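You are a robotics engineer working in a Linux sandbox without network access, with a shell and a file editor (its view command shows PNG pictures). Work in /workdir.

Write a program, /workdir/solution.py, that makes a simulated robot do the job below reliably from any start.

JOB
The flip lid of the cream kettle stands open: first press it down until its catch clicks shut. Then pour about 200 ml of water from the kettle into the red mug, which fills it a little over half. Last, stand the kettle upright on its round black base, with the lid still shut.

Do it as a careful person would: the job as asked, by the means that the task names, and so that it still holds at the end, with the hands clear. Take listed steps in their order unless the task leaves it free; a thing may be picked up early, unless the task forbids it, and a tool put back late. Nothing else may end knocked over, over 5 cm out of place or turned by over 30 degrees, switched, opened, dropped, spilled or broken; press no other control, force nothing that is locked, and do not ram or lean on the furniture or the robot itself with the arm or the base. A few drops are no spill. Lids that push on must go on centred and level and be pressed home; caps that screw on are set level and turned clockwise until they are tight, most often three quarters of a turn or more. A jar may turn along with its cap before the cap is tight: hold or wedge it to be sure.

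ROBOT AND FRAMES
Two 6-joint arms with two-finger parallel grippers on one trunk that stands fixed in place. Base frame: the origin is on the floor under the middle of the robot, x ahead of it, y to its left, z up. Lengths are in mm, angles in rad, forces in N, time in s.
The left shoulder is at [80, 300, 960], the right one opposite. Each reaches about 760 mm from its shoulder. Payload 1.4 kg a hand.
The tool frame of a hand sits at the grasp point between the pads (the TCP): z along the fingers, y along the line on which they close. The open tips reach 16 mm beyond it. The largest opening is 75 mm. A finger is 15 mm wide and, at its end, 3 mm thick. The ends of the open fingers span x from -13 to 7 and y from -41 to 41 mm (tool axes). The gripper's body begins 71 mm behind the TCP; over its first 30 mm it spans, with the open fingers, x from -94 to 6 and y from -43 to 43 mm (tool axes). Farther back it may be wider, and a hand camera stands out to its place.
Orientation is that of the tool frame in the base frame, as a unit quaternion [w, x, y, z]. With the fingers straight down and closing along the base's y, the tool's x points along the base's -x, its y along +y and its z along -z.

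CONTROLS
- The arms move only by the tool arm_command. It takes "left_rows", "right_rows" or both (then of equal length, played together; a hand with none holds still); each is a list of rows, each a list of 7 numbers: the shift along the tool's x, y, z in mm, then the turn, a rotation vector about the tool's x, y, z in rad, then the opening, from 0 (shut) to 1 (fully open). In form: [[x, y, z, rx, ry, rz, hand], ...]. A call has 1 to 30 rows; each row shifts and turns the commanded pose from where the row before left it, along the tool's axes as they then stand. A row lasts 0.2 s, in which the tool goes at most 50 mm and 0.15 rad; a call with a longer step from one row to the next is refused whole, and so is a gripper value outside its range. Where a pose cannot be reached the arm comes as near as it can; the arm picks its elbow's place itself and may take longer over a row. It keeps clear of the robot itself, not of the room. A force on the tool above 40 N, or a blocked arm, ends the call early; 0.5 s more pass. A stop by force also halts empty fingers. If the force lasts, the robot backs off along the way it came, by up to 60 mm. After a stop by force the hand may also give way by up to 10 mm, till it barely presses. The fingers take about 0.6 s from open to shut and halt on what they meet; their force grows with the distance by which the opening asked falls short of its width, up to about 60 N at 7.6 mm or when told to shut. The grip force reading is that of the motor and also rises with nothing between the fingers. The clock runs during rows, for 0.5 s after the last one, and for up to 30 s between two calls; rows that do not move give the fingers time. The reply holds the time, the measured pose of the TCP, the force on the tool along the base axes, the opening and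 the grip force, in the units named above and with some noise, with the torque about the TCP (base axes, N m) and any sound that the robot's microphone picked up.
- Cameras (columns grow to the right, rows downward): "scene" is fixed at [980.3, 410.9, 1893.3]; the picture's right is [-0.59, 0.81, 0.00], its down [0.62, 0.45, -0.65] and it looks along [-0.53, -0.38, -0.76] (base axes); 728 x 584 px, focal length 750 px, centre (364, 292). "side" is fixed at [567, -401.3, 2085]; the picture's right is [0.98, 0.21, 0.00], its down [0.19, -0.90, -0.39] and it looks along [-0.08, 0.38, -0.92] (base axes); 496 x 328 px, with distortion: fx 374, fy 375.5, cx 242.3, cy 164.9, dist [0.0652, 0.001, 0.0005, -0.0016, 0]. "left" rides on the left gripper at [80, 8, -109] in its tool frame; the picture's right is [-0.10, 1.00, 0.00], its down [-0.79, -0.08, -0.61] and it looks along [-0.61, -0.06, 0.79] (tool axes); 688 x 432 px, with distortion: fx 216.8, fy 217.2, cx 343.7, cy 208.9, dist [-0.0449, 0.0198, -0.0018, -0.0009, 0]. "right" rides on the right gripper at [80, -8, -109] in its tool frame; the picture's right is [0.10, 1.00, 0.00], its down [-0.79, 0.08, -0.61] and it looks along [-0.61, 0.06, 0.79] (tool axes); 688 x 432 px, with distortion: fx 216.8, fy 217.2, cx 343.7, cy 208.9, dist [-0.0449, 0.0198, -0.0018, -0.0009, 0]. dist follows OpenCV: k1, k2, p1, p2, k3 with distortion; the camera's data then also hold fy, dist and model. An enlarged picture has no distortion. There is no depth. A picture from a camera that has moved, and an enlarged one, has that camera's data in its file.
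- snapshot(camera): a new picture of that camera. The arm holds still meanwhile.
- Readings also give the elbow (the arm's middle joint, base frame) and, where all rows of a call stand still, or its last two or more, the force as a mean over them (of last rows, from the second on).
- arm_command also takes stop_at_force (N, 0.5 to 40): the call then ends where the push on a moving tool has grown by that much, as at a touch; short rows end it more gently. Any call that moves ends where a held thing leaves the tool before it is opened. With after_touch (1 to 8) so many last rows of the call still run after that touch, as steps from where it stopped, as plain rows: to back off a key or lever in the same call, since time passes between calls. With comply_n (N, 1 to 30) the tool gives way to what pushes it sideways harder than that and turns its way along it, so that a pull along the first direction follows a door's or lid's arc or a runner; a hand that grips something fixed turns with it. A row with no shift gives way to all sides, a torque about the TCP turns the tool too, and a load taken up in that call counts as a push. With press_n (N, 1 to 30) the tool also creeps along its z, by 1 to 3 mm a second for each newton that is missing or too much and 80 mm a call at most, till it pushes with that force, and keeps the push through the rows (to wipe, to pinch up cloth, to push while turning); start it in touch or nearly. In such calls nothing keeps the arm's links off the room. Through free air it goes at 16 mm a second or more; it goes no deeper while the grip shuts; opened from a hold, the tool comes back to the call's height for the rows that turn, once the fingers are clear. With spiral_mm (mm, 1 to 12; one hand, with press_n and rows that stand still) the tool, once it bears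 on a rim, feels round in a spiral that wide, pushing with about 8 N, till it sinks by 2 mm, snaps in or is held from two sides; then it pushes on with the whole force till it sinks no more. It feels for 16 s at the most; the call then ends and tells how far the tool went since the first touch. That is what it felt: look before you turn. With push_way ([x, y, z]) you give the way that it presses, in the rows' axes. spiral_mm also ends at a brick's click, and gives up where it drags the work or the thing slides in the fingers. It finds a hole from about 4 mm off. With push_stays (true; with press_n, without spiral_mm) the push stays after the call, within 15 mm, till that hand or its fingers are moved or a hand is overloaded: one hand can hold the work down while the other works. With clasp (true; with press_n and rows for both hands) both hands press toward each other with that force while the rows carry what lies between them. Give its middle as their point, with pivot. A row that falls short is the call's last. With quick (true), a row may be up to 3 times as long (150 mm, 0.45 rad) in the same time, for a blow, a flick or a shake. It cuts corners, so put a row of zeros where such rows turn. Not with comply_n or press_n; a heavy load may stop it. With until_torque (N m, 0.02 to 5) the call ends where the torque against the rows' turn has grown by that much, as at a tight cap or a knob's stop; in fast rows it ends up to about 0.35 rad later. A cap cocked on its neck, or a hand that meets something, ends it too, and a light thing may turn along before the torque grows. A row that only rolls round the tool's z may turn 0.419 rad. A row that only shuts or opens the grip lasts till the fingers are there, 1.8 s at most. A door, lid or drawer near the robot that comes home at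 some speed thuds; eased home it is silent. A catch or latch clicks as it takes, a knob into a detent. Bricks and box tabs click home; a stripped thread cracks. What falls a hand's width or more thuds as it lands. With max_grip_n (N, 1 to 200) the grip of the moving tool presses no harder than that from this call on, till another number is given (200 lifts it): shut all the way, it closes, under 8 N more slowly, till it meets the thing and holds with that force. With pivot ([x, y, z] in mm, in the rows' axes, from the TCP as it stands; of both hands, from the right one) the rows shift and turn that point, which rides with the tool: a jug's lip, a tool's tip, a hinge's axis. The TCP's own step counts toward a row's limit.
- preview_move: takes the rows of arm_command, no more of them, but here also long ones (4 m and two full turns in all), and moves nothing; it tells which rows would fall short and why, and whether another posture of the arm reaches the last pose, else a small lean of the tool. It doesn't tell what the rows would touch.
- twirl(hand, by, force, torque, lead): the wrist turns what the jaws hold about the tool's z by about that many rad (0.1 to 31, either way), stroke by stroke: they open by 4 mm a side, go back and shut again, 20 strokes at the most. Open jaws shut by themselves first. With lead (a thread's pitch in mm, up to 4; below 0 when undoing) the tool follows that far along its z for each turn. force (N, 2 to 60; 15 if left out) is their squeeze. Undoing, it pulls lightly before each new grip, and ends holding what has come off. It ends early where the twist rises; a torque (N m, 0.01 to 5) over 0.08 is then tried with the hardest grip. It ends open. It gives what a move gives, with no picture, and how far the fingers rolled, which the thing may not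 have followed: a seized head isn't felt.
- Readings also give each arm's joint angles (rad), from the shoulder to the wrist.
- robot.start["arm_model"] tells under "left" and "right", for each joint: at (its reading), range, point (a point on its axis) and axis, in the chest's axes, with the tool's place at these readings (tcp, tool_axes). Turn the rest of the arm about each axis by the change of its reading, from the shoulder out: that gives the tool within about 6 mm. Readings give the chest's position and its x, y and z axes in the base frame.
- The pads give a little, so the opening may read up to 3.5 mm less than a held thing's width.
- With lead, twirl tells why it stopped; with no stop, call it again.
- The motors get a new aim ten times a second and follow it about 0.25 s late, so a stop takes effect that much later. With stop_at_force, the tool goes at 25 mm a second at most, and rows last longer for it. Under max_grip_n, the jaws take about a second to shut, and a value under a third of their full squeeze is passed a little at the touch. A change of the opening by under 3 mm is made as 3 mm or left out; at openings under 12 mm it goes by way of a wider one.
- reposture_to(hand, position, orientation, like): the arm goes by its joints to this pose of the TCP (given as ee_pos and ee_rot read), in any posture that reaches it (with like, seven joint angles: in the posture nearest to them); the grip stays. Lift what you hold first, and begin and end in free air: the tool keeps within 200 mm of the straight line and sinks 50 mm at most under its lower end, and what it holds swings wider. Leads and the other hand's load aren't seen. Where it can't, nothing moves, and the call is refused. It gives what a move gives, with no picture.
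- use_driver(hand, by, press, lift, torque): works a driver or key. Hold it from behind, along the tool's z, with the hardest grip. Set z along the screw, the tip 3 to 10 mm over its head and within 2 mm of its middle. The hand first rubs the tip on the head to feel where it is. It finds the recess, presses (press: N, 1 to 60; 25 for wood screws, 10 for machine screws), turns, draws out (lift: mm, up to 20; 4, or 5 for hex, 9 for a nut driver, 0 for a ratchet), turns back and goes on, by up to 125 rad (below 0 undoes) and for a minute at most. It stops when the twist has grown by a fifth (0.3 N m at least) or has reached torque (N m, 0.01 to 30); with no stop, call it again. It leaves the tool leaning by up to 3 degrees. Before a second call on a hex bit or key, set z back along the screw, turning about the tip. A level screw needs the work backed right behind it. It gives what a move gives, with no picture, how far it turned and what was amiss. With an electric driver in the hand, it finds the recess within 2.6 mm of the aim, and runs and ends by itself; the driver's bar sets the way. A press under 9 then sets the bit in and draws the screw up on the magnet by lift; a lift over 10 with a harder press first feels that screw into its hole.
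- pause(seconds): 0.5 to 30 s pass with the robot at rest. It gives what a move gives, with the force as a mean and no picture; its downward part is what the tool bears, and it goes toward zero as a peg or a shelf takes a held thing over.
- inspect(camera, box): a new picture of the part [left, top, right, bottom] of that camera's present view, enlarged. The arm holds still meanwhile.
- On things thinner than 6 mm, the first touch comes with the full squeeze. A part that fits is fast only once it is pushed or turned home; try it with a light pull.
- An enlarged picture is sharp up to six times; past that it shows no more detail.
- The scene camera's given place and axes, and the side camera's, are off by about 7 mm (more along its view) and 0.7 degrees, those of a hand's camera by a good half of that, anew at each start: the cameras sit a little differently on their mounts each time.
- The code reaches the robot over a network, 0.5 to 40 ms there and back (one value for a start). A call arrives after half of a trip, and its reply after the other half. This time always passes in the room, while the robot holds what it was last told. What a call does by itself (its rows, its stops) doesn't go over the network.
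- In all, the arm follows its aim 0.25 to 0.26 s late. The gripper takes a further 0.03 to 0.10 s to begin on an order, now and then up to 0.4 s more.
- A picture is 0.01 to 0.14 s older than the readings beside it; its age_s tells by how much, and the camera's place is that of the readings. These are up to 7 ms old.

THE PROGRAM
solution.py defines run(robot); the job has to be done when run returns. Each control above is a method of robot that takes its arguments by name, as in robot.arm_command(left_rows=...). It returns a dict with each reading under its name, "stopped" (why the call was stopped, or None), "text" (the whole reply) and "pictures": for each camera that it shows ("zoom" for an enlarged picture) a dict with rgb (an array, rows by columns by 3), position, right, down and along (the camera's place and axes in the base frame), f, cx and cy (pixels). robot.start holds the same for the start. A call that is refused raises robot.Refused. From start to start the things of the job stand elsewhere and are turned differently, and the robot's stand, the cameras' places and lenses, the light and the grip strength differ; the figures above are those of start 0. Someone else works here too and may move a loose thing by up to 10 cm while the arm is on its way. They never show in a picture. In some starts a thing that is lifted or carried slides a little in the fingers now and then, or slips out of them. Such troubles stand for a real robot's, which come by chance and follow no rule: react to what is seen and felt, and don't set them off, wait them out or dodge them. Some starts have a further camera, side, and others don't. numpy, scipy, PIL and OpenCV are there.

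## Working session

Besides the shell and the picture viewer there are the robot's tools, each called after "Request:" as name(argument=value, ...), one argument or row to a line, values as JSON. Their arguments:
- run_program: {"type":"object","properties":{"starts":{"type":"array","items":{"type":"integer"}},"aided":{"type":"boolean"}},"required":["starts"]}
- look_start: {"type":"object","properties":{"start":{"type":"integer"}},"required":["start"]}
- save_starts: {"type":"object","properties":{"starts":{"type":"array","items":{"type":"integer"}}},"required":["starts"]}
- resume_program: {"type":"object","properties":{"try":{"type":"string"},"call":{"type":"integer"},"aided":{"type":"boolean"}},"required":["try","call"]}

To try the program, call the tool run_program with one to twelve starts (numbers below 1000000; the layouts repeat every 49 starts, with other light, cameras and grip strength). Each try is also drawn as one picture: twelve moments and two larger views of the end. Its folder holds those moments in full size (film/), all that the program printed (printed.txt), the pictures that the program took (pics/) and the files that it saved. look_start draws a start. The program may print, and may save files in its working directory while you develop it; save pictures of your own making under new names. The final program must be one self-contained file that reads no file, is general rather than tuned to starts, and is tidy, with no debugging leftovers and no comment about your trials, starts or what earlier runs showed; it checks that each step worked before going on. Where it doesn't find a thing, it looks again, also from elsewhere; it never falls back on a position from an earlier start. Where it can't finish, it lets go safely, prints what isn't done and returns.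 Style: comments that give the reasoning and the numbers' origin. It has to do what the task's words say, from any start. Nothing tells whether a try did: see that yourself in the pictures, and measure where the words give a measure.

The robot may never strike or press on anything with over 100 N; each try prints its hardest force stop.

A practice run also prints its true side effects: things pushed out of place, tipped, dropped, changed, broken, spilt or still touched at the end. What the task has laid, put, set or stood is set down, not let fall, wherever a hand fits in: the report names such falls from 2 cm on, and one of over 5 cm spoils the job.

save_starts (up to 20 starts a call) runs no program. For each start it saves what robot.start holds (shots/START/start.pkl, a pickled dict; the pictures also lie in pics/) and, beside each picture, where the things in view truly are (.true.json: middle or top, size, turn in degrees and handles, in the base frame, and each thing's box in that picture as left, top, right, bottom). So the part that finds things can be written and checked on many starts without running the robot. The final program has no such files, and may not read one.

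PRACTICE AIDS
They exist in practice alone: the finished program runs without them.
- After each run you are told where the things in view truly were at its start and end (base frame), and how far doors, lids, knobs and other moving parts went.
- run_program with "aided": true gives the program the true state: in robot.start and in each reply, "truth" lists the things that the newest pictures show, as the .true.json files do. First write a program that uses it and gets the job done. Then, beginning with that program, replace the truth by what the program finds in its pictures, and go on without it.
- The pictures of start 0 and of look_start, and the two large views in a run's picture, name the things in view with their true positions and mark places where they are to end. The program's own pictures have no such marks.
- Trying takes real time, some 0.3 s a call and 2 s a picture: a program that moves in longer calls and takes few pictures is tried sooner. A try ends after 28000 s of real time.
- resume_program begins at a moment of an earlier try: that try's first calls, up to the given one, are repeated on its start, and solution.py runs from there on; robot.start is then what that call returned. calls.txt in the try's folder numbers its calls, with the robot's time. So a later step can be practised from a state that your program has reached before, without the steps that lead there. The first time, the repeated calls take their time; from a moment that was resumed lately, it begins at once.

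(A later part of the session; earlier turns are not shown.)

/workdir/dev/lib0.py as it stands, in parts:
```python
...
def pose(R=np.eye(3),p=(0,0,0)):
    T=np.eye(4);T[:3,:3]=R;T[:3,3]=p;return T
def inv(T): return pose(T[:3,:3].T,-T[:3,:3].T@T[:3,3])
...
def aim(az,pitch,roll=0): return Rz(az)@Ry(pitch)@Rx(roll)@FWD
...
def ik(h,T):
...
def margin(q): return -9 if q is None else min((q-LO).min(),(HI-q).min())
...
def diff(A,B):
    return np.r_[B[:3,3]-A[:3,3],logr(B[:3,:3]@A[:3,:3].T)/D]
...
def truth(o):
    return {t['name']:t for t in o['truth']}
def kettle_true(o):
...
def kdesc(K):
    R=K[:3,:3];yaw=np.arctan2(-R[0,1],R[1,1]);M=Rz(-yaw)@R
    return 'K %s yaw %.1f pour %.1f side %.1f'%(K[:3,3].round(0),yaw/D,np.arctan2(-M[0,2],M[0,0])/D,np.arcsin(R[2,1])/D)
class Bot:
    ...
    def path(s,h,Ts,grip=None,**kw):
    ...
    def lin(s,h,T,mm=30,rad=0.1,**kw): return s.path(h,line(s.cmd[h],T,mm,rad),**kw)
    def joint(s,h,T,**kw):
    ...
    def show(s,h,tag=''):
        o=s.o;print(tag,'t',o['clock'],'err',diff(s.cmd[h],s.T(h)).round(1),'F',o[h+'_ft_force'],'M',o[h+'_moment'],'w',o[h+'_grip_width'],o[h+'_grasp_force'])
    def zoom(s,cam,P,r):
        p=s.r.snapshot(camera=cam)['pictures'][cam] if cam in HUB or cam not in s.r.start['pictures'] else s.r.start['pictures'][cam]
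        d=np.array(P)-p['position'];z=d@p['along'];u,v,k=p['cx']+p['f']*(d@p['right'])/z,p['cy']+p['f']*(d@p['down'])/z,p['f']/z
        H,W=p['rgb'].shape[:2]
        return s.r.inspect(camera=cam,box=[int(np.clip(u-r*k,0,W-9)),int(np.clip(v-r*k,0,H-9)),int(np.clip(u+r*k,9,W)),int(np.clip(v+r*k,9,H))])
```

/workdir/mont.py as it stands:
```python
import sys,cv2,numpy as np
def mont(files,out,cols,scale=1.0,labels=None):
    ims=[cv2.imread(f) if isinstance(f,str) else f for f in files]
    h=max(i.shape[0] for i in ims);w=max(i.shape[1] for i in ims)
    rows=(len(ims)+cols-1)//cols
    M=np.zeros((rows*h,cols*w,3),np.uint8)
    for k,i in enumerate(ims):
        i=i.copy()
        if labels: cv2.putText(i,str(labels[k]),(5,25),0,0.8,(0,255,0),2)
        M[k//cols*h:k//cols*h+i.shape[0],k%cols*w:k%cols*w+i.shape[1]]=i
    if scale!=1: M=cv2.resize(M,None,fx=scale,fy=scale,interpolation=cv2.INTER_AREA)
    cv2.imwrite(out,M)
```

Request:
run_program(
  starts=[25],
  aided=true,
)

```text
start 25: the program ran to its end; ended at 18 s after 24 calls; force stops 0; side effects: none; picture: runs/004_start25/film.png
truly, at the start (base frame, mm): kettle lid middle [585.0, 37.0, 1186.0], turned to 81.8 degrees (shut 0.0, open 82.0); kettle middle [576.0, 17.0, 1028.0], turned 67.0 degrees; mug middle [581.0, -281.0, 977.0], turned -91.0 degrees; kettle base middle [590.0, 297.0, 941.0], turned 108.0 degrees; brass nipple middle [600.0, 428.0, 758.0], turned -90.0 degrees; assembly bench third drawer middle [656.0, 300.0, 762.0], slid to 0.0 (shut 0.0, open 379.0); assembly bench fourth drawer middle [656.0, -300.0, 762.0], slid to 0.0 (shut 0.0, open 379.0)
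truly, at the end (base frame, mm): kettle lid middle [585.0, 37.0, 1186.0], turned to 81.8 degrees (shut 0.0, open 82.0); kettle middle [576.0, 17.0, 1028.0], turned 67.0 degrees; mug middle [581.0, -281.0, 977.0], turned -91.0 degrees; kettle base middle [590.0, 297.0, 941.0], turned 108.0 degrees; kettle switch middle [675.0, 1.0, 952.0], turned to 0.0 degrees (shut 0.0, open 14.0); assembly bench fourth drawer middle [656.0, -300.0, 762.0], slid to 0.0 (shut 0.0, open 379.0); assembly bench third drawer middle [656.0, 300.0, 762.0], slid to 0.0 (shut 0.0, open 379.0); cartridge fuse middle [810.0, -110.0, 941.0], turned -100.0 degrees; brass nipple middle [600.0, 428.0, 758.0], turned -90.0 degrees
truly, parts that move: kettle lid turns from 0 (shut) to 82 (open) degrees: 81.8 at the start, 81.8 to 81.8 on the way, 81.8 at the end; assembly bench third drawer slides from 0 (shut) to 379 (open) mm: 0 at the start, 0 to 0 on the way, 0 at the end; assembly bench fourth drawer slides from 0 (shut) to 379 (open) mm: 0 at the start, 0 to 0 on the way, 0 at the end; kettle switch turns from 0 (shut) to 14 (open) degrees: 0 at the start, 0 to 0 on the way, 0 at the end
K [564. -12. 930.] yaw 66.4 pour 0.1 side 0.0
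[-0.01  0.14  2.07  0.94  0.01  0.  ] [-0.01  0.14  2.06  0.94  0.01  0.  ]
[-0.    0.14  2.07  0.95 -0.01 -0.  ] [ 0.    0.14  2.07  0.95 -0.01  0.  ]
up t 2.8 err [ 3.6  0.4 -3.4  0.   0.3 -0.3] F [1.4, 0.3, 2.1] M [-0.02, 0.03, -0.07] w 75.0 0.0
[-0.2  -0.04  1.05  1.1   0.17 -0.1 ] [-0.2  -0.04  1.04  1.1   0.17 -0.1 ]
still t 3.7 err [ 3.6  0.4 -3.3 -0.   0.3 -0.4] F [1.1, 0.4, -1.0] M [0.02, -0.07, -0.02] w 75.0 0.0
still t 4.7 err [ 3.6  0.3 -3.3 -0.1  0.3 -0.3] F [0.6, -0.2, -0.5] M [-0.03, -0.08, -0.04] w 75.0 0.1
still t 5.6 err [ 3.5  0.3 -3.3 -0.1  0.2 -0.3] F [1.0, 0.5, -0.8] M [0.03, -0.06, -0.02] w 75.0 0.2
up2 t 6.3 err [ 2.   0.9 -2.  -0.1 -0.  -0.3] F [-0.3, 0.7, -3.4] M [-0.02, -0.04, -0.03] w 75.0 0.0
up2 t 7.1 err [ 0.8  0.6 -0.5 -0.1 -0.4 -0.2] F [-1.6, 1.0, -3.6] M [-0.01, -0.06, -0.05] w 75.0 0.0
up2 t 7.8 err [-0.2  1.   0.5 -0.2 -0.5 -0.4] F [-2.4, 1.3, -4.7] M [-0.01, -0.07, -0.06] w 75.0 0.1
up2 t 8.6 err [ 0.7  0.6  0.9 -0.1 -0.5 -0.2] F [-2.5, 2.9, -4.7] M [-0.03, -0.09, -0.05] w 75.0 0.1
up2 t 9.3 err [ 0.7  0.7  0.4 -0.2 -0.5 -0.4] F [-2.5, 1.9, -5.0] M [-0.01, -0.09, -0.03] w 75.0 0.1
up2 t 10.0 err [-0.1  0.6  0.8 -0.1 -0.5 -0.2] F [-3.3, 3.0, -8.7] M [0.0, -0.1, -0.1] w 75.0 0.0
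y2 t 10.8 err [ 0.5 -0.1  0.9 -0.2 -0.5 -0.1] F [-1.4, 0.2, -3.6] M [-0.02, -0.13, 0.03] w 75.0 0.0
y2 t 11.5 err [ 0.7 -0.3  0.7 -0.3 -0.5 -0. ] F [-1.3, -1.5, -2.4] M [-0.03, -0.07, 0.06] w 75.0 0.0
y2 t 12.2 err [ 1.2 -0.7  0.7 -0.3 -0.5  0.1] F [-0.2, -1.2, -0.5] M [-0.01, -0.07, 0.04] w 75.0 0.1
y2 t 13.0 err [ 0.7 -0.5  0.5 -0.3 -0.3  0.1] F [0.1, -0.4, -0.4] M [-0.05, -0.04, 0.07] w 75.0 0.1
y2 t 13.7 err [ 0.7 -0.6  0.6 -0.3 -0.2  0.2] F [-0.2, -0.6, -2.1] M [-0.04, -0.05, 0.08] w 75.0 0.0
y2 t 14.5 err [ 1.1 -0.8  0.4 -0.3 -0.2  0.2] F [0.5, -0.6, 0.3] M [-0.01, -0.03, 0.07] w 75.0 0.1
[-0.26 -0.26  2.16 -0.07 -0.14  0.04]
pre t 16.3 err [ 2.   0.5 -1.3 -0.2  0.6  0.7] F [6.6, -1.4, 3.0] M [0.0, 0.17, 0.05] w 75.0 0.1
[-0.26 -0.25  2.15 -0.06 -0.13  0.03] [-0.26 -0.24  2.15 -0.06 -0.13  0.03]
taken
[-0.29  0.02  2.   -0.18 -0.12  0.03]
pre t 17.3 err [-3.2 -0.  -2.   0.1  0.7  0.1] F [-5.7, 2.2, -1.6] M [0.07, 0.14, -0.03] w 75.0 0.0
[-0.3   0.01  2.   -0.16 -0.11  0.03] [-0.29  0.01  2.   -0.16 -0.11  0.03]
taken
```

```bash
cd /workdir; ls runs/004_start25/pics; python3 -c "
from mont import *
import glob
f=sorted(glob.glob('runs/004_start25/pics/*.png'))[4:]
print(f)
mont([f[0],f[2],f[3],f[4]],'v/a.png',2)"
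```

```text
000_left.json
000_left.png
000_right.json
000_right.png
000_scene.json
000_scene.png
000_side.json
000_side.png
021_left.json
021_left.png
022_scene.json
022_scene.png
024_left.json
024_left.png
025_scene.json
025_scene.png
026_zoom.json
026_zoom.png
027_side.json
027_side.png
['runs/004_start25/pics/021_left.png', 'runs/004_start25/pics/022_scene.png', 'runs/004_start25/pics/024_left.png', 'runs/004_start25/pics/025_scene.png', 'runs/004_start25/pics/026_zoom.png', 'runs/004_start25/pics/027_side.png']
```

View /workdir/v/a.png

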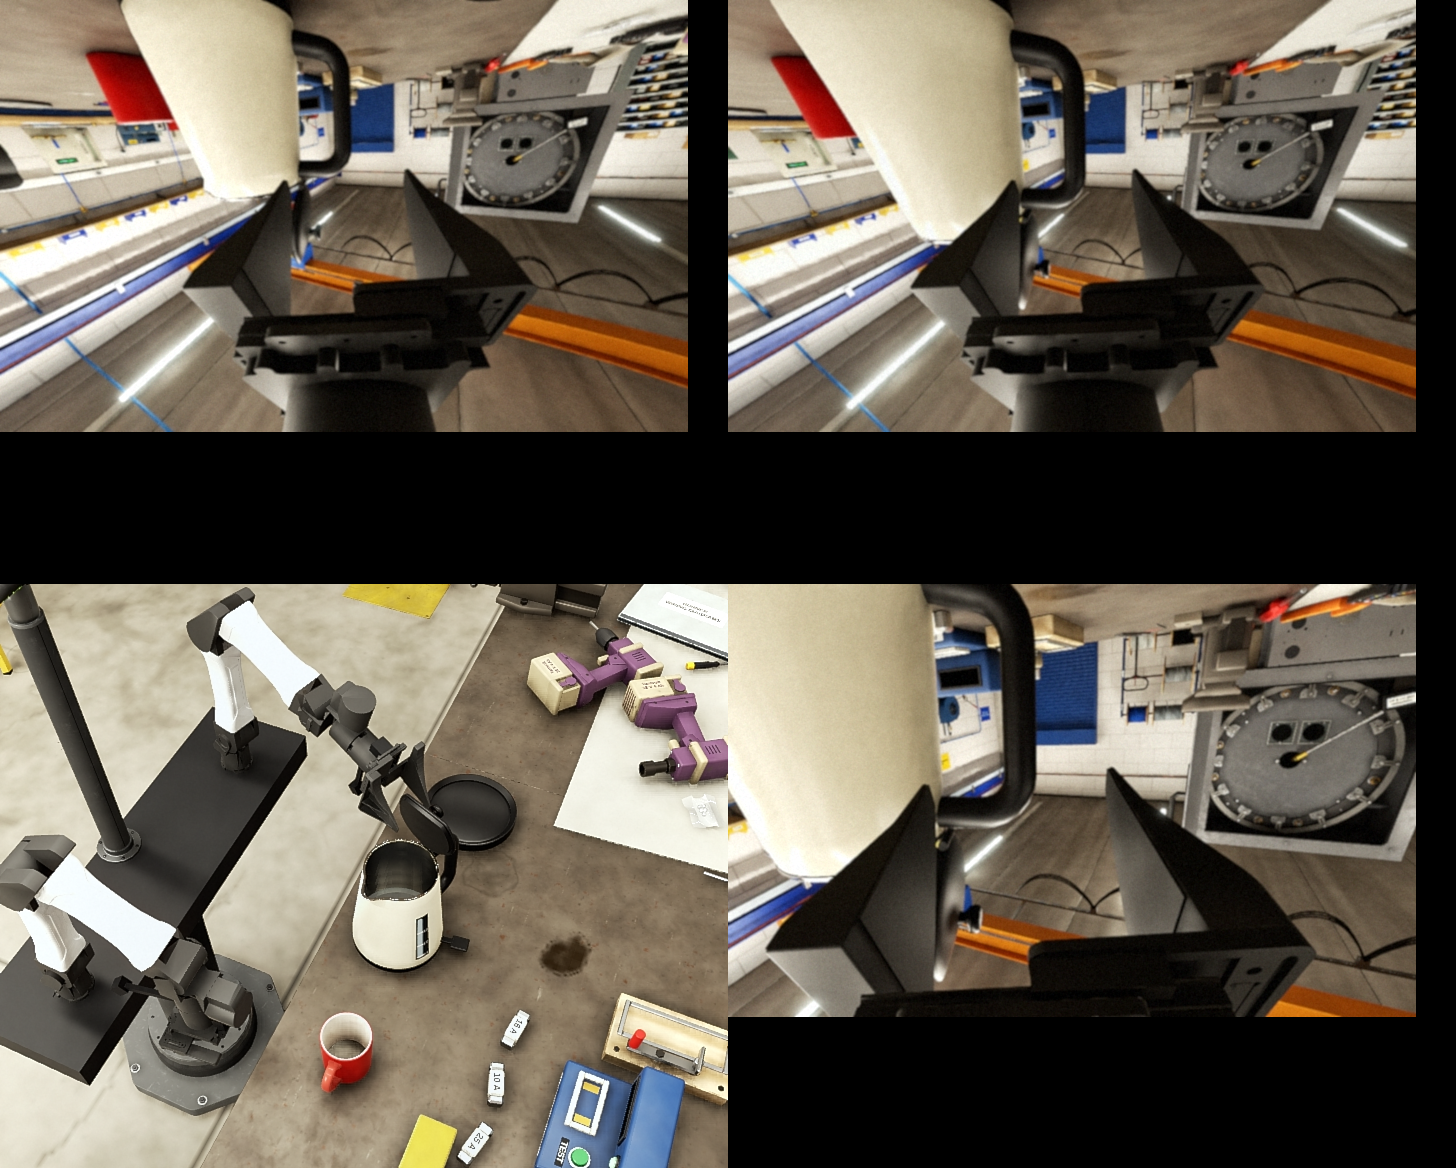

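```bash
cd /workdir; cat > dev/e2.py <<'E'
def run(robot):
    b=Bot(robot);th=truth(b.o)
    json.dump(b.o['truth'],open('truth.json','w'))
    for cam in ('scene','side'):
        b.zoom(cam,np.array(th['kettle']['centre'])+[0,0,50],185)
        b.zoom(cam,th['mug']['centre'],90)
        b.zoom(cam,th['kettle base']['centre'],110)
E
cat dev/lib0.py dev/e2.py > solution.py
```

```text
(no output)
```

Request:
run_program(
  starts=[3,5,21,30,15,31],
  aided=true,
)

```text
start 3: the program ran to its end; ended at 0 s after 6 calls; force stops 0; side effects: none; picture: runs/005_start3/film.png
truly, at the start (base frame, mm): kettle lid middle [655.0, -59.0, 1186.0], turned to 81.8 degrees (shut 0.0, open 82.0); kettle middle [633.0, -61.0, 1028.0], turned 5.0 degrees; mug middle [426.0, -212.0, 977.0], turned -83.0 degrees; kettle base middle [585.0, 187.0, 942.0], turned 48.0 degrees; battery pack middle [542.0, 594.0, 966.0], turned 138.0 degrees; assembly bench third drawer middle [556.0, 200.0, 762.0], slid to 0.0 (shut 0.0, open 379.0); cordless drill pack right latch middle [575.0, 571.0, 1000.0], turned to -0.0 degrees (shut 0.0, open 8.0); bench sponge middle [650.0, -450.0, 945.0]; assembly bench fourth drawer middle [556.0, -400.0, 762.0], slid to 0.0 (shut 0.0, open 379.0)
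truly, at the end (base frame, mm): kettle lid middle [655.0, -59.0, 1186.0], turned to 81.8 degrees (shut 0.0, open 82.0); kettle middle [633.0, -61.0, 1028.0], turned 5.0 degrees; mug middle [426.0, -212.0, 977.0], turned -83.0 degrees; kettle base middle [585.0, 187.0, 942.0], turned 48.0 degrees; battery pack middle [542.0, 594.0, 966.0], turned 138.0 degrees; assembly bench third drawer middle [556.0, 200.0, 762.0], slid to 0.0 (shut 0.0, open 379.0); cordless drill pack right latch middle [575.0, 571.0, 1000.0], turned to -0.0 degrees (shut 0.0, open 8.0); bench sponge middle [650.0, -450.0, 945.0]; assembly bench fourth drawer middle [556.0, -400.0, 762.0], slid to 0.0 (shut 0.0, open 379.0)
truly, parts that move: kettle lid turns from 0 (shut) to 82 (open) degrees: 81.8 at the start, 81.8 to 81.8 on the way, 81.8 at the end; assembly bench third drawer slides from 0 (shut) to 379 (open) mm: 0 at the start, 0 to 0 on the way, 0 at the end; cordless drill pack right latch turns from 0 (shut) to 8 (open) degrees: -0 at the start, -0 to -0 on the way, -0 at the end; assembly bench fourth drawer slides from 0 (shut) to 379 (open) mm: 0 at the start, 0 to 0 on the way, 0 at the end

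start 5: the program ran to its end; ended at 0 s after 6 calls; force stops 0; side effects: none; picture: runs/005_start5/film.png
truly, at the start (base frame, mm): kettle lid middle [515.0, -186.0, 1186.0], turned to 81.8 degrees (shut 0.0, open 82.0); kettle middle [494.0, -183.0, 1028.0], turned -11.0 degrees; mug middle [500.0, -433.0, 977.0], turned -130.0 degrees; kettle base middle [522.0, 167.0, 942.0], turned 127.0 degrees; battery pack middle [492.0, 544.0, 966.0], turned 138.0 degrees; cordless drill pack right latch middle [525.0, 521.0, 1000.0], turned to -0.0 degrees (shut 0.0, open 8.0); kettle switch middle [500.0, -282.0, 952.0], turned to 0.0 degrees (shut 0.0, open 14.0); assembly bench third drawer middle [506.0, 150.0, 762.0], slid to 0.0 (shut 0.0, open 379.0); bench sponge middle [600.0, -500.0, 945.0]; assembly bench fourth drawer middle [506.0, -450.0, 762.0], slid to 0.0 (shut 0.0, open 379.0); cartridge fuse middle [660.0, -460.0, 941.0], turned -106.0 degrees; cartridge fuse middle [660.0, -360.0, 941.0], turned -74.0 degrees; cordless drill middle [587.0, 627.0, 968.0], turned 138.0 degrees
truly, at the end (base frame, mm): kettle lid middle [515.0, -186.0, 1186.0], turned to 81.8 degrees (shut 0.0, open 82.0); kettle middle [494.0, -183.0, 1028.0], turned -11.0 degrees; mug middle [500.0, -433.0, 977.0], turned -130.0 degrees; kettle base middle [522.0, 167.0, 942.0], turned 127.0 degrees; battery pack middle [492.0, 544.0, 966.0], turned 138.0 degrees; cordless drill pack right latch middle [525.0, 521.0, 1000.0], turned to -0.0 degrees (shut 0.0, open 8.0); kettle switch middle [500.0, -282.0, 952.0], turned to 0.0 degrees (shut 0.0, open 14.0); assembly bench third drawer middle [506.0, 150.0, 762.0], slid to 0.0 (shut 0.0, open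 379.0); bench sponge middle [600.0, -500.0, 945.0]; assembly bench fourth drawer middle [506.0, -450.0, 762.0], slid to 0.0 (shut 0.0, open 379.0); cartridge fuse middle [660.0, -460.0, 941.0], turned -106.0 degrees; cartridge fuse middle [660.0, -360.0, 941.0], turned -74.0 degrees; cordless drill middle [587.0, 627.0, 968.0], turned 138.0 degrees
truly, parts that move: kettle lid turns from 0 (shut) to 82 (open) degrees: 81.8 at the start, 81.8 to 81.8 on the way, 81.8 at the end; cordless drill pack right latch turns from 0 (shut) to 8 (open) degrees: -0 at the start, -0 to -0 on the way, -0 at the end; kettle switch turns from 0 (shut) to 14 (open) degrees: 0 at the start, 0 to 0 on the way, 0 at the end; assembly bench third drawer slides from 0 (shut) to 379 (open) mm: 0 at the start, 0 to 0 on the way, 0 at the end; assembly bench fourth drawer slides from 0 (shut) to 379 (open) mm: 0 at the start, 0 to 0 on the way, 0 at the end

start 21: the program ran to its end; ended at 0 s after 6 calls; force stops 0; side effects: none; picture: runs/005_start21/film.png
truly, at the start (base frame, mm): kettle lid middle [621.0, -40.0, 1186.0], turned to 81.8 degrees (shut 0.0, open 82.0); kettle middle [599.0, -38.0, 1028.0], turned -9.0 degrees; mug middle [476.0, -328.0, 977.0], turned -25.0 degrees; kettle base middle [567.0, 213.0, 941.0], turned -156.0 degrees; assembly bench third drawer middle [556.0, 200.0, 762.0], slid to 0.0 (shut 0.0, open 379.0); battery pack middle [542.0, 594.0, 966.0], turned 138.0 degrees; cordless drill pack right latch middle [575.0, 571.0, 1000.0], turned to -0.0 degrees (shut 0.0, open 8.0); bench sponge middle [650.0, -450.0, 945.0]; assembly bench fourth drawer middle [556.0, -400.0, 762.0], slid to 0.0 (shut 0.0, open 379.0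)
truly, at the end (base frame, mm): kettle lid middle [621.0, -40.0, 1186.0], turned to 81.8 degrees (shut 0.0, open 82.0); kettle middle [599.0, -38.0, 1028.0], turned -9.0 degrees; mug middle [476.0, -328.0, 977.0], turned -25.0 degrees; kettle base middle [567.0, 213.0, 941.0], turned -156.0 degrees; assembly bench third drawer middle [556.0, 200.0, 762.0], slid to 0.0 (shut 0.0, open 379.0); battery pack middle [542.0, 594.0, 966.0], turned 138.0 degrees; cordless drill pack right latch middle [575.0, 571.0, 1000.0], turned to -0.0 degrees (shut 0.0, open 8.0); bench sponge middle [650.0, -450.0, 945.0]; assembly bench fourth drawer middle [556.0, -400.0, 762.0], slid to 0.0 (shut 0.0, open 379.0)
truly, parts that move: kettle lid turns from 0 (shut) to 82 (open) degrees: 81.8 at the start, 81.8 to 81.8 on the way, 81.8 at the end; assembly bench third drawer slides from 0 (shut) to 379 (open) mm: 0 at the start, 0 to 0 on the way, 0 at the end; cordless drill pack right latch turns from 0 (shut) to 8 (open) degrees: -0 at the start, -0 to -0 on the way, -0 at the end; assembly bench fourth drawer slides from 0 (shut) to 379 (open) mm: 0 at the start, 0 to 0 on the way, 0 at the end

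start 30: the program ran to its end; ended at 0 s after 6 calls; force stops 0; side effects: none; picture: runs/005_start30/film.png
truly, at the start (base frame, mm): kettle lid middle [665.0, -109.0, 1186.0], turned to 81.8 degrees (shut 0.0, open 82.0); kettle middle [644.0, -114.0, 1028.0], turned 13.0 degrees; mug middle [499.0, -381.0, 977.0], turned 50.0 degrees; kettle base middle [681.0, 106.0, 942.0], turned 1.0 degrees; battery pack middle [542.0, 544.0, 966.0], turned 138.0 degrees; cordless drill pack right latch middle [575.0, 521.0, 1000.0], turned to -0.0 degrees (shut 0.0, open 8.0); assembly bench third drawer middle [556.0, 150.0, 762.0], slid to 0.0 (shut 0.0, open 379.0); assembly bench fourth drawer middle [556.0, -450.0, 762.0], slid to 0.0 (shut 0.0, open 379.0); bench sponge middle [650.0, -500.0, 945.0]
truly, at the end (base frame, mm): kettle lid middle [665.0, -109.0, 1186.0], turned to 81.8 degrees (shut 0.0, open 82.0); kettle middle [644.0, -114.0, 1028.0], turned 13.0 degrees; mug middle [499.0, -381.0, 977.0], turned 50.0 degrees; kettle base middle [681.0, 106.0, 942.0], turned 1.0 degrees; battery pack middle [542.0, 544.0, 966.0], turned 138.0 degrees; cordless drill pack right latch middle [575.0, 521.0, 1000.0], turned to -0.0 degrees (shut 0.0, open 8.0); assembly bench third drawer middle [556.0, 150.0, 762.0], slid to 0.0 (shut 0.0, open 379.0); assembly bench fourth drawer middle [556.0, -450.0, 762.0], slid to 0.0 (shut 0.0, open 379.0); bench sponge middle [650.0, -500.0, 945.0]
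truly, parts that move: kettle lid turns from 0 (shut) to 82 (open) degrees: 81.8 at the start, 81.8 to 81.8 on the way, 81.8 at the end; cordless drill pack right latch turns from 0 (shut) to 8 (open) degrees: -0 at the start, -0 to -0 on the way, -0 at the end; assembly bench third drawer slides from 0 (shut) to 379 (open) mm: 0 at the start, 0 to 0 on the way, 0 at the end; assembly bench fourth drawer slides from 0 (shut) to 379 (open) mm: 0 at the start, 0 to 0 on the way, 0 at the end

start 15: the program ran to its end; ended at 0 s after 6 calls; force stops 0; side effects: none; picture: runs/005_start15/film.png
truly, at the start (base frame, mm): kettle lid middle [567.0, 23.0, 1186.0], turned to 81.8 degrees (shut 0.0, open 82.0); kettle middle [586.0, 32.0, 1028.0], turned -156.0 degrees; mug middle [577.0, -163.0, 977.0], turned 154.0 degrees; kettle base middle [643.0, 278.0, 941.0], turned 10.0 degrees; kettle switch middle [525.0, 111.0, 952.0], turned to 0.0 degrees (shut 0.0, open 14.0); brass elbow middle [613.0, 358.0, 746.0], turned -90.0 degrees; brass nipple middle [600.0, 428.0, 758.0], turned -90.0 degrees; assembly bench third drawer middle [656.0, 300.0, 762.0], slid to 0.0 (shut 0.0, open 379.0); assembly bench fourth drawer middle [656.0, -300.0, 762.0], slid to 0.0 (shut 0.0, open 379.0)
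truly, at the end (base frame, mm): kettle lid middle [567.0, 23.0, 1186.0], turned to 81.8 degrees (shut 0.0, open 82.0); kettle middle [586.0, 32.0, 1028.0], turned -156.0 degrees; mug middle [577.0, -163.0, 977.0], turned 154.0 degrees; kettle base middle [643.0, 278.0, 941.0], turned 10.0 degrees; kettle switch middle [525.0, 111.0, 952.0], turned to 0.0 degrees (shut 0.0, open 14.0); brass elbow middle [613.0, 358.0, 746.0], turned -90.0 degrees; brass nipple middle [600.0, 428.0, 758.0], turned -90.0 degrees; assembly bench third drawer middle [656.0, 300.0, 762.0], slid to 0.0 (shut 0.0, open 379.0); assembly bench fourth drawer middle [656.0, -300.0, 762.0], slid to 0.0 (shut 0.0, open 379.0)
truly, parts that move: kettle lid turns from 0 (shut) to 82 (open) degrees: 81.8 at the start, 81.8 to 81.8 on the way, 81.8 at the end; kettle switch turns from 0 (shut) to 14 (open) degrees: 0 at the start, 0 to 0 on the way, 0 at the end; assembly bench third drawer slides from 0 (shut) to 379 (open) mm: 0 at the start, 0 to 0 on the way, 0 at the end; assembly bench fourth drawer slides from 0 (shut) to 379 (open) mm: 0 at the start, 0 to 0 on the way, 0 at the end

start 31: the program ran to its end; ended at 0 s after 6 calls; force stops 0; side effects: none; picture: runs/005_start31/film.png
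truly, at the start (base frame, mm): kettle lid middle [442.0, -57.0, 1186.0], turned to 81.8 degrees (shut 0.0, open 82.0); kettle middle [441.0, -79.0, 1028.0], turned 88.0 degrees; mug middle [387.0, -310.0, 977.0], turned 103.0 degrees; kettle base middle [639.0, 104.0, 942.0], turned 89.0 degrees; battery pack middle [492.0, 544.0, 966.0], turned 138.0 degrees; cordless drill pack right latch middle [525.0, 521.0, 1000.0], turned to -0.0 degrees (shut 0.0, open 8.0); assembly bench third drawer middle [506.0, 150.0, 762.0], slid to 0.0 (shut 0.0, open 379.0); bench sponge middle [600.0, -500.0, 945.0]; assembly bench fourth drawer middle [506.0, -450.0, 762.0], slid to 0.0 (shut 0.0, open 379.0); cartridge fuse middle [660.0, -460.0, 941.0], turned -106.0 degrees; kettle switch middle [539.0, -59.0, 952.0], turned to 0.0 degrees (shut 0.0, open 14.0); cartridge fuse middle [660.0, -360.0, 941.0], turned -74.0 degrees; cordless drill middle [587.0, 627.0, 968.0], turned 138.0 degrees
truly, at the end (base frame, mm): kettle lid middle [442.0, -57.0, 1186.0], turned to 81.8 degrees (shut 0.0, open 82.0); kettle middle [441.0, -79.0, 1028.0], turned 88.0 degrees; mug middle [387.0, -310.0, 977.0], turned 103.0 degrees; kettle base middle [639.0, 104.0, 942.0], turned 89.0 degrees; battery pack middle [492.0, 544.0, 966.0], turned 138.0 degrees; cordless drill pack right latch middle [525.0, 521.0, 1000.0], turned to -0.0 degrees (shut 0.0, open 8.0); assembly bench third drawer middle [506.0, 150.0, 762.0], slid to 0.0 (shut 0.0, open 379.0); bench sponge middle [600.0, -500.0, 945.0]; assembly bench fourth drawer middle [506.0, -450.0, 762.0], slid to 0.0 (shut 0.0, open 379.0); cartridge fuse middle [660.0, -460.0, 941.0], turned -106.0 degrees; kettle switch middle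 [539.0, -59.0, 952.0], turned to 0.0 degrees (shut 0.0, open 14.0); cartridge fuse middle [660.0, -360.0, 941.0], turned -74.0 degrees; cordless drill middle [587.0, 627.0, 968.0], turned 138.0 degrees
truly, parts that move: kettle lid turns from 0 (shut) to 82 (open) degrees: 81.8 at the start, 81.8 to 81.8 on the way, 81.8 at the end; cordless drill pack right latch turns from 0 (shut) to 8 (open) degrees: -0 at the start, -0 to -0 on the way, -0 at the end; assembly bench third drawer slides from 0 (shut) to 379 (open) mm: 0 at the start, 0 to 0 on the way, 0 at the end; assembly bench fourth drawer slides from 0 (shut) to 379 (open) mm: 0 at the start, 0 to 0 on the way, 0 at the end; kettle switch turns from 0 (shut) to 14 (open) degrees: 0 at the start, 0 to 0 on the way, 0 at the end
```

```bash
cd /workdir; ls runs/005_start5; python3 -c "
from mont import *
f=[f'runs/005_start{s}/pics/001_zoom.png' for s in (3,5,21,30,15,31)]
mont(f,'v/a.png',3,0.9)"
```

```text
calls.txt
film
film.png
pics
printed.txt
solution.py
truth.json
```

View /workdir/v/a.png

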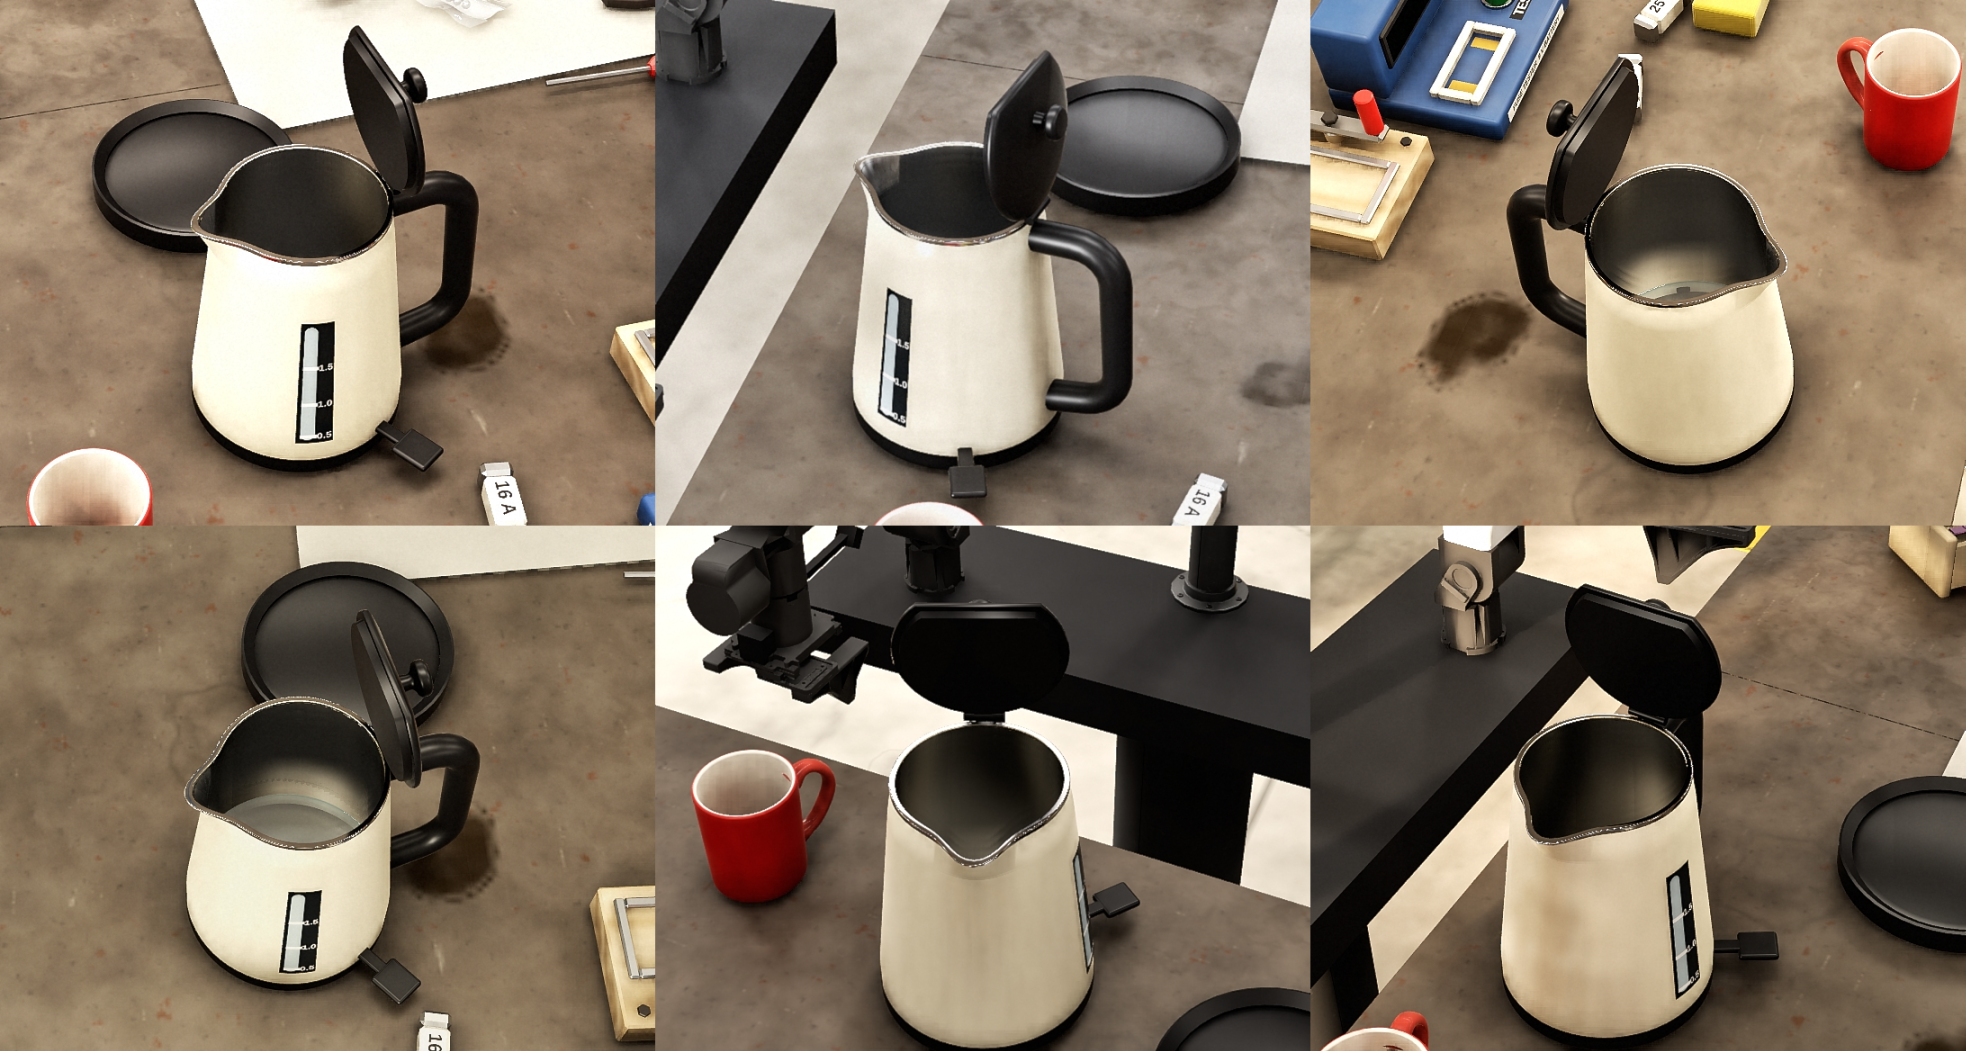

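```bash
cd /workdir; cat > dev/e3.py <<'E'
def run(robot):
    b=Bot(robot);h='left'
    K=kettle_true(b.o);print(kdesc(K))
    def tip(phi,r=78,lat=28):
        p=np.array([61.5-r*np.cos(phi),lat,199+r*np.sin(phi)])
        return K@pose(aim(-90*D,35*D),p)@pose(p=[3,0,-16])
    T=tip(115*D);print(ik(h,T),ik(h,tip(0)))
    b.joint(h,pose(p=[0,0,40])@T@pose(p=[0,0,-60]),grip=0)
    b.lin(h,T);b.show(h,'behind')
    for a in (95,80,65,50,35,25,20):
        b.lin(h,tip(a*D),mm=10);b.show(h,f"{a} lid {truth(b.o)['kettle lid']['now']}")
    robot.snapshot(camera='scene')
    for k in range(10):
        b.lin(h,pose(p=[0,0,-4])@b.cmd[h],mm=2);b.show(h,f"lid {truth(b.o)['kettle lid']['now']} z {b.T(h)[2,3]}")
        if 'click' in b.o['text']: print(b.o['text'],list(b.o));break
    b.lin(h,pose(p=[0,0,60])@b.cmd[h]);b.show(h,f"lid {truth(b.o)['kettle lid']['now']}")
    K=kettle_true(b.o);print(kdesc(K))
    G=K@pose(aim(-90*D,15*D),[130,0,113])
    b.lin(h,pose(p=[0,0,150])@G@pose(p=[0,0,-120]),grip=0.75)
    b.lin(h,G@pose(p=[0,0,-100]));robot.snapshot(camera='left')
    b.lin(h,G@pose(p=[0,0,5]),mm=15);b.show(h,'at');robot.snapshot(camera='left');print(kdesc(kettle_true(b.o)))
    b.path(h,[b.cmd[h]]*4,grip=0);b.show(h,'shut');print(kdesc(kettle_true(b.o)));robot.snapshot(camera='left')
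    G0=inv(kettle_true(b.o))@b.T(h)
    for k in range(10):
        b.lin(h,pose(p=[0,0,10])@b.cmd[h],mm=4);b.show(h,'lift');K=kettle_true(b.o);print('   ',kdesc(K),diff(G0,inv(K)@b.T(h)))
    o=robot.pause(seconds=5);b.o=o;b.show(h,'pause');K=kettle_true(b.o);print('   ',kdesc(K),diff(G0,inv(K)@b.T(h)))
    robot.snapshot(camera='left');robot.snapshot(camera='scene')
E
cat dev/lib0.py dev/e3.py > solution.py
```

```text
(no output)
```

Request:
run_program(
  starts=[25],
  aided=true,
)

```text
start 25: the program crashed; ended at 0 s after 0 calls; force stops 0; side effects: none; picture: runs/006_start25/film.png
truly, at the start (base frame, mm): kettle lid middle [585.0, 37.0, 1186.0], turned to 81.8 degrees (shut 0.0, open 82.0); kettle middle [576.0, 17.0, 1028.0], turned 67.0 degrees; mug middle [581.0, -281.0, 977.0], turned -91.0 degrees; kettle base middle [590.0, 297.0, 941.0], turned 108.0 degrees; brass nipple middle [600.0, 428.0, 758.0], turned -90.0 degrees; assembly bench third drawer middle [656.0, 300.0, 762.0], slid to 0.0 (shut 0.0, open 379.0); assembly bench fourth drawer middle [656.0, -300.0, 762.0], slid to 0.0 (shut 0.0, open 379.0)
truly, at the end (base frame, mm): kettle lid middle [585.0, 37.0, 1186.0], turned to 81.8 degrees (shut 0.0, open 82.0); kettle middle [576.0, 17.0, 1028.0], turned 67.0 degrees; mug middle [581.0, -281.0, 977.0], turned -91.0 degrees; kettle base middle [590.0, 297.0, 941.0], turned 108.0 degrees; brass nipple middle [600.0, 428.0, 758.0], turned -90.0 degrees; assembly bench third drawer middle [656.0, 300.0, 762.0], slid to 0.0 (shut 0.0, open 379.0); assembly bench fourth drawer middle [656.0, -300.0, 762.0], slid to 0.0 (shut 0.0, open 379.0)
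truly, parts that move: kettle lid turns from 0 (shut) to 82 (open) degrees: 81.8 at the start, 81.8 to 81.8 on the way, 81.8 at the end; assembly bench third drawer slides from 0 (shut) to 379 (open) mm: 0 at the start, 0 to 0 on the way, 0 at the end; assembly bench fourth drawer slides from 0 (shut) to 379 (open) mm: 0 at the start, 0 to 0 on the way, 0 at the end
K [564. -12. 930.] yaw 66.4 pour 0.1 side 0.0
None [-0.64  0.6   0.66  0.94  0.19 -0.13]
  !! unreachable None
Traceback (most recent call last):
  File "solution.py", line 104, in run
    b.joint(h,pose(p=[0,0,40])@T@pose(p=[0,0,-60]),grip=0)
    ~~~~~~~^^^^^^^^^^^^^^^^^^^^^^^^^^^^^^^^^^^^^^^^^^^^^^^
  File "solution.py", line 86, in joint
    Ts=[fk(h,q0+(q1-q0)*k/n) for k in range(n+1)]
                 ~~^~~
TypeError: unsupported operand type(s) for -: 'NoneType' and 'float'
```

```bash
cd /workdir; cat > t.py <<'E'
exec(open('dev/lib0.py').read())
for z in (1043,1130,1200,1230,1260):
  for p in (-15,0,15,30,45):
    s=''
    for az in (0,30,60,80):
        ok=[r for r in range(150,800,5) if margin(ik('left',pose(aim(az*D,p*D),[60+r,300,z])))>0.05]
        s+=f'  az{az}: '+(f'{min(ok)}-{max(ok)}' if ok else '   -   ')
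    print(z,'pitch',p,s)
E
python3 t.py
```

```text
1043 pitch -15   az0: 340-775  az30: 470-740  az60: 600-650  az80:    -   
1043 pitch 0   az0: 230-760  az30: 205-730  az60: 395-655  az80:    -   
1043 pitch 15   az0: 170-720  az30: 175-690  az60: 270-595  az80:    -   
1043 pitch 30   az0: 150-660  az30: 155-630  az60: 230-540  az80:    -   
1043 pitch 45   az0: 150-585  az30: 150-565  az60: 205-495  az80:    -   
1130 pitch -15   az0: 220-755  az30: 225-725  az60: 550-635  az80:    -   
1130 pitch 0   az0: 170-725  az30: 205-700  az60: 395-625  az80:    -   
1130 pitch 15   az0: 150-675  az30: 185-645  az60: 315-535  az80:    -   
1130 pitch 30   az0: 150-600  az30: 175-570  az60: 330-450  az80:    -   
1130 pitch 45   az0: 150-515  az30: 175-490  az60:    -     az80:    -   
1200 pitch -15   az0: 175-725  az30: 215-700  az60: 490-615  az80:    -   
1200 pitch 0   az0: 170-690  az30: 205-660  az60: 395-585  az80:    -   
1200 pitch 15   az0: 150-620  az30: 195-590  az60: 380-460  az80:    -   
1200 pitch 30   az0: 150-530  az30: 205-495  az60:    -     az80:    -   
1200 pitch 45   az0: 195-420  az30:    -     az60:    -     az80:    -   
1230 pitch -15   az0: 175-710  az30: 210-685  az60: 460-600  az80:    -   
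1230 pitch 0   az0: 170-665  az30: 205-640  az60: 395-565  az80:    -   
1230 pitch 15   az0: 150-595  az30: 200-560  az60:    -     az80:    -   
1230 pitch 30   az0: 150-490  az30: 225-455  az60:    -     az80:    -   
1230 pitch 45   az0:    -     az30:    -     az60:    -     az80:    -   
1260 pitch -15   az0: 175-695  az30: 205-665  az60: 435-585  az80:    -   
1260 pitch 0   az0: 170-640  az30: 205-610  az60: 395-535  az80:    -   
1260 pitch 15   az0: 150-560  az30: 205-520  az60:    -     az80:    -   
1260 pitch 30   az0: 160-440  az30: 270-395  az60:    -     az80:    -   
1260 pitch 45   az0:    -     az30:    -     az60:    -     az80:    -   
```

```bash
cd /workdir; python3 - <<'E'
s=open('dev/e3.py').read()
s=s.replace("aim(-90*D,35*D),p)","aim(-90*D,(25-20*phi/2)*D),p)")
s=s.replace("    robot.snapshot(camera='scene')\n    for k in range(10):\n        b.lin(h,pose(p=[0,0,-4])","""    for a in (35,50,65,80,100,65,35,20):
        b.lin(h,tip(a*D),mm=10);b.show(h,f"{a} lid {truth(b.o)['kettle lid']['now']}")
    robot.snapshot(camera='scene')
    for k in range(12):
        b.lin(h,pose(p=[0,0,-4])""")
open('dev/e3.py','w').write(s)
E
cat dev/lib0.py dev/e3.py > solution.py
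```

```text
(no output)
```

Request:
run_program(
  starts=[25],
  aided=true,
)

```text
start 25: the program ran to its end; ended at 57 s after 51 calls; force stops 0; side effects: kettle is still touched; picture: runs/007_start25/film.png
truly, at the start (base frame, mm): kettle lid middle [585.0, 37.0, 1186.0], turned to 81.8 degrees (shut 0.0, open 82.0); kettle middle [576.0, 17.0, 1028.0], turned 67.0 degrees; mug middle [581.0, -281.0, 977.0], turned -91.0 degrees; kettle base middle [590.0, 297.0, 941.0], turned 108.0 degrees; brass nipple middle [600.0, 428.0, 758.0], turned -90.0 degrees; assembly bench third drawer middle [656.0, 300.0, 762.0], slid to 0.0 (shut 0.0, open 379.0); assembly bench fourth drawer middle [656.0, -300.0, 762.0], slid to 0.0 (shut 0.0, open 379.0)
truly, at the end (base frame, mm): kettle lid middle [576.0, -4.0, 1134.0], turned to -0.0 degrees (shut 0.0, open 82.0); kettle middle [576.0, 27.0, 1034.0], turned 75.0 degrees; mug middle [581.0, -281.0, 977.0], turned -91.0 degrees; kettle base middle [590.0, 297.0, 941.0], turned 108.0 degrees; kettle switch middle [670.0, 28.0, 951.0], turned to -0.0 degrees (shut 0.0, open 14.0); cartridge fuse middle [810.0, -110.0, 941.0], turned -100.0 degrees; assembly bench third drawer middle [656.0, 300.0, 762.0], slid to 0.0 (shut 0.0, open 379.0); assembly bench fourth drawer middle [656.0, -300.0, 762.0], slid to 0.0 (shut 0.0, open 379.0); cartridge fuse middle [810.0, -210.0, 941.0], turned -74.0 degrees; brass nipple middle [600.0, 428.0, 758.0], turned -90.0 degrees
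truly, parts that move: kettle lid turns from 0 (shut) to 82 (open) degrees: 81.8 at the start, -0 to 81.8 on the way, -0 at the end; assembly bench third drawer slides from 0 (shut) to 379 (open) mm: 0 at the start, 0 to 0 on the way, 0 at the end; assembly bench fourth drawer slides from 0 (shut) to 379 (open) mm: 0 at the start, 0 to 0 on the way, 0 at the end; kettle switch turns from 0 (shut) to 14 (open) degrees: 0 at the start, 0 to 0 on the way, -0 at the end
12. 930.] yaw 66.4 pour 0.1 side 0.0
at t 38.2 err [-2.4  1.9  1.5  0.1  0.  -0.4] F [-5.4, 2.4, -0.6] M [0.0, -0.02, -0.03] w 55.8 0.0
K [564. -12. 930.] yaw 66.4 pour 0.1 side 0.0
shut t 39.8 err [-2.3  0.9  1.6  2.  -0.8 -0.8] F [-5.5, 1.0, 0.5] M [0.49, -0.23, 0.04] w 23.1 52.2
K [565.  -9. 930.] yaw 66.9 pour -0.3 side 0.2
lift t 40.9 err [-3.1  0.6 -7.9  2.7 -0.2 -1.1] F [-4.4, 0.9, -2.8] M [0.47, -0.52, 0.04] w 23.1 52.4
    K [566. -10. 930.] yaw 66.9 pour -0.2 side -0.0 [ 0.4   0.85  0.35  1.05 -0.26 -0.27]
lift t 42.1 err [ -4.6   1.3 -17.1   3.4   1.1  -1.1] F [-5.8, 1.3, -5.0] M [0.52, -0.5, 0.08] w 23.1 51.9
    K [566. -10. 930.] yaw 68.2 pour -0.2 side 0.2 [ 0.39  0.43  1.14  2.33 -0.42 -1.54]
lift t 43.2 err [ -6.2   2.4 -26.5   4.    2.6  -1. ] F [-5.7, 0.8, -4.8] M [0.56, -0.45, 0.02] w 23.1 51.9
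    K [568. -10. 930.] yaw 69.5 pour 0.1 side -0.1 [ 0.51  0.85  1.46  4.19 -0.28 -2.69]
lift t 44.4 err [ -7.9   3.5 -35.7   4.7   4.1  -1.1] F [-0.8, -0.5, -3.5] M [0.62, -0.36, -0.01] w 23.1 52.2
    K [569. -11. 930.] yaw 70.7 pour -0.2 side -0.0 [ 0.69  0.83  2.59  5.8  -0.67 -3.89]
lift t 45.5 err [-10.2   4.8 -45.5   5.3   5.4  -1. ] F [-5.1, 1.0, -6.4] M [0.57, -0.52, -0.03] w 23.1 51.7
    K [569. -10. 930.] yaw 71.9 pour -0.1 side -0.1 [ 0.43  1.04  2.72  7.3  -0.81 -4.97]
lift t 46.6 err [-13.8   7.  -54.9   6.1   7.4  -0.9] F [-6.4, 0.2, -7.8] M [0.62, -0.41, 0.01] w 23.1 52.5
    K [569.  -9. 930.] yaw 73.8 pour -0.0 side -0.1 [ 0.79  0.76  3.21  9.37 -0.9  -6.69]
lift t 47.8 err [-15.8   7.7 -64.    6.6   8.4  -0.8] F [-6.6, 1.5, -10.1] M [0.46, -0.69, -0.1] w 23.1 51.9
    K [568.  -9. 930.] yaw 74.4 pour -0.1 side 0.2 [ 0.23  0.93  4.23 10.23 -1.18 -7.19]
lift t 48.9 err [-15.6   8.8 -71.7   7.    9.9  -0.7] F [-6.1, 1.8, -9.5] M [0.57, -0.55, -0.11] w 23.1 52.2
    K [566.  -6. 932.] yaw 74.8 pour 0.3 side 1.8 [ 0.41  0.57  3.86 10.14 -0.91 -7.51]
lift t 50.0 err [-16.5  10.3 -79.    7.5  11.   -0.3] F [-7.0, 1.5, -12.3] M [0.64, -0.62, 0.02] w 23.1 52.1
    K [564.  -4. 934.] yaw 75.2 pour 0.5 side 2.8 [-0.11  0.83  4.34 10.27 -0.89 -7.4 ]
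lift t 51.2 err [-17.   12.1 -85.9   8.3  12.3   0.1] F [-12.7, 3.3, -15.4] M [0.73, -0.63, 0.03] w 23.1 51.8
    K [561.  -0. 936.] yaw 75.4 pour 0.9 side 4.6 [ 0.01  1.04  5.    9.96 -0.89 -7.19]
pause t 56.7 err [-16.9  12.1 -85.7   8.3  12.3  -0. ] F [-6.5, 0.9, -12.7] M [0.68, -0.57, 0.03] w 23.1 51.6
    K [561.   0. 936.] yaw 75.4 pour 1.2 side 4.6 [-0.01  0.92  4.65  9.95 -0.68 -7.32]
```

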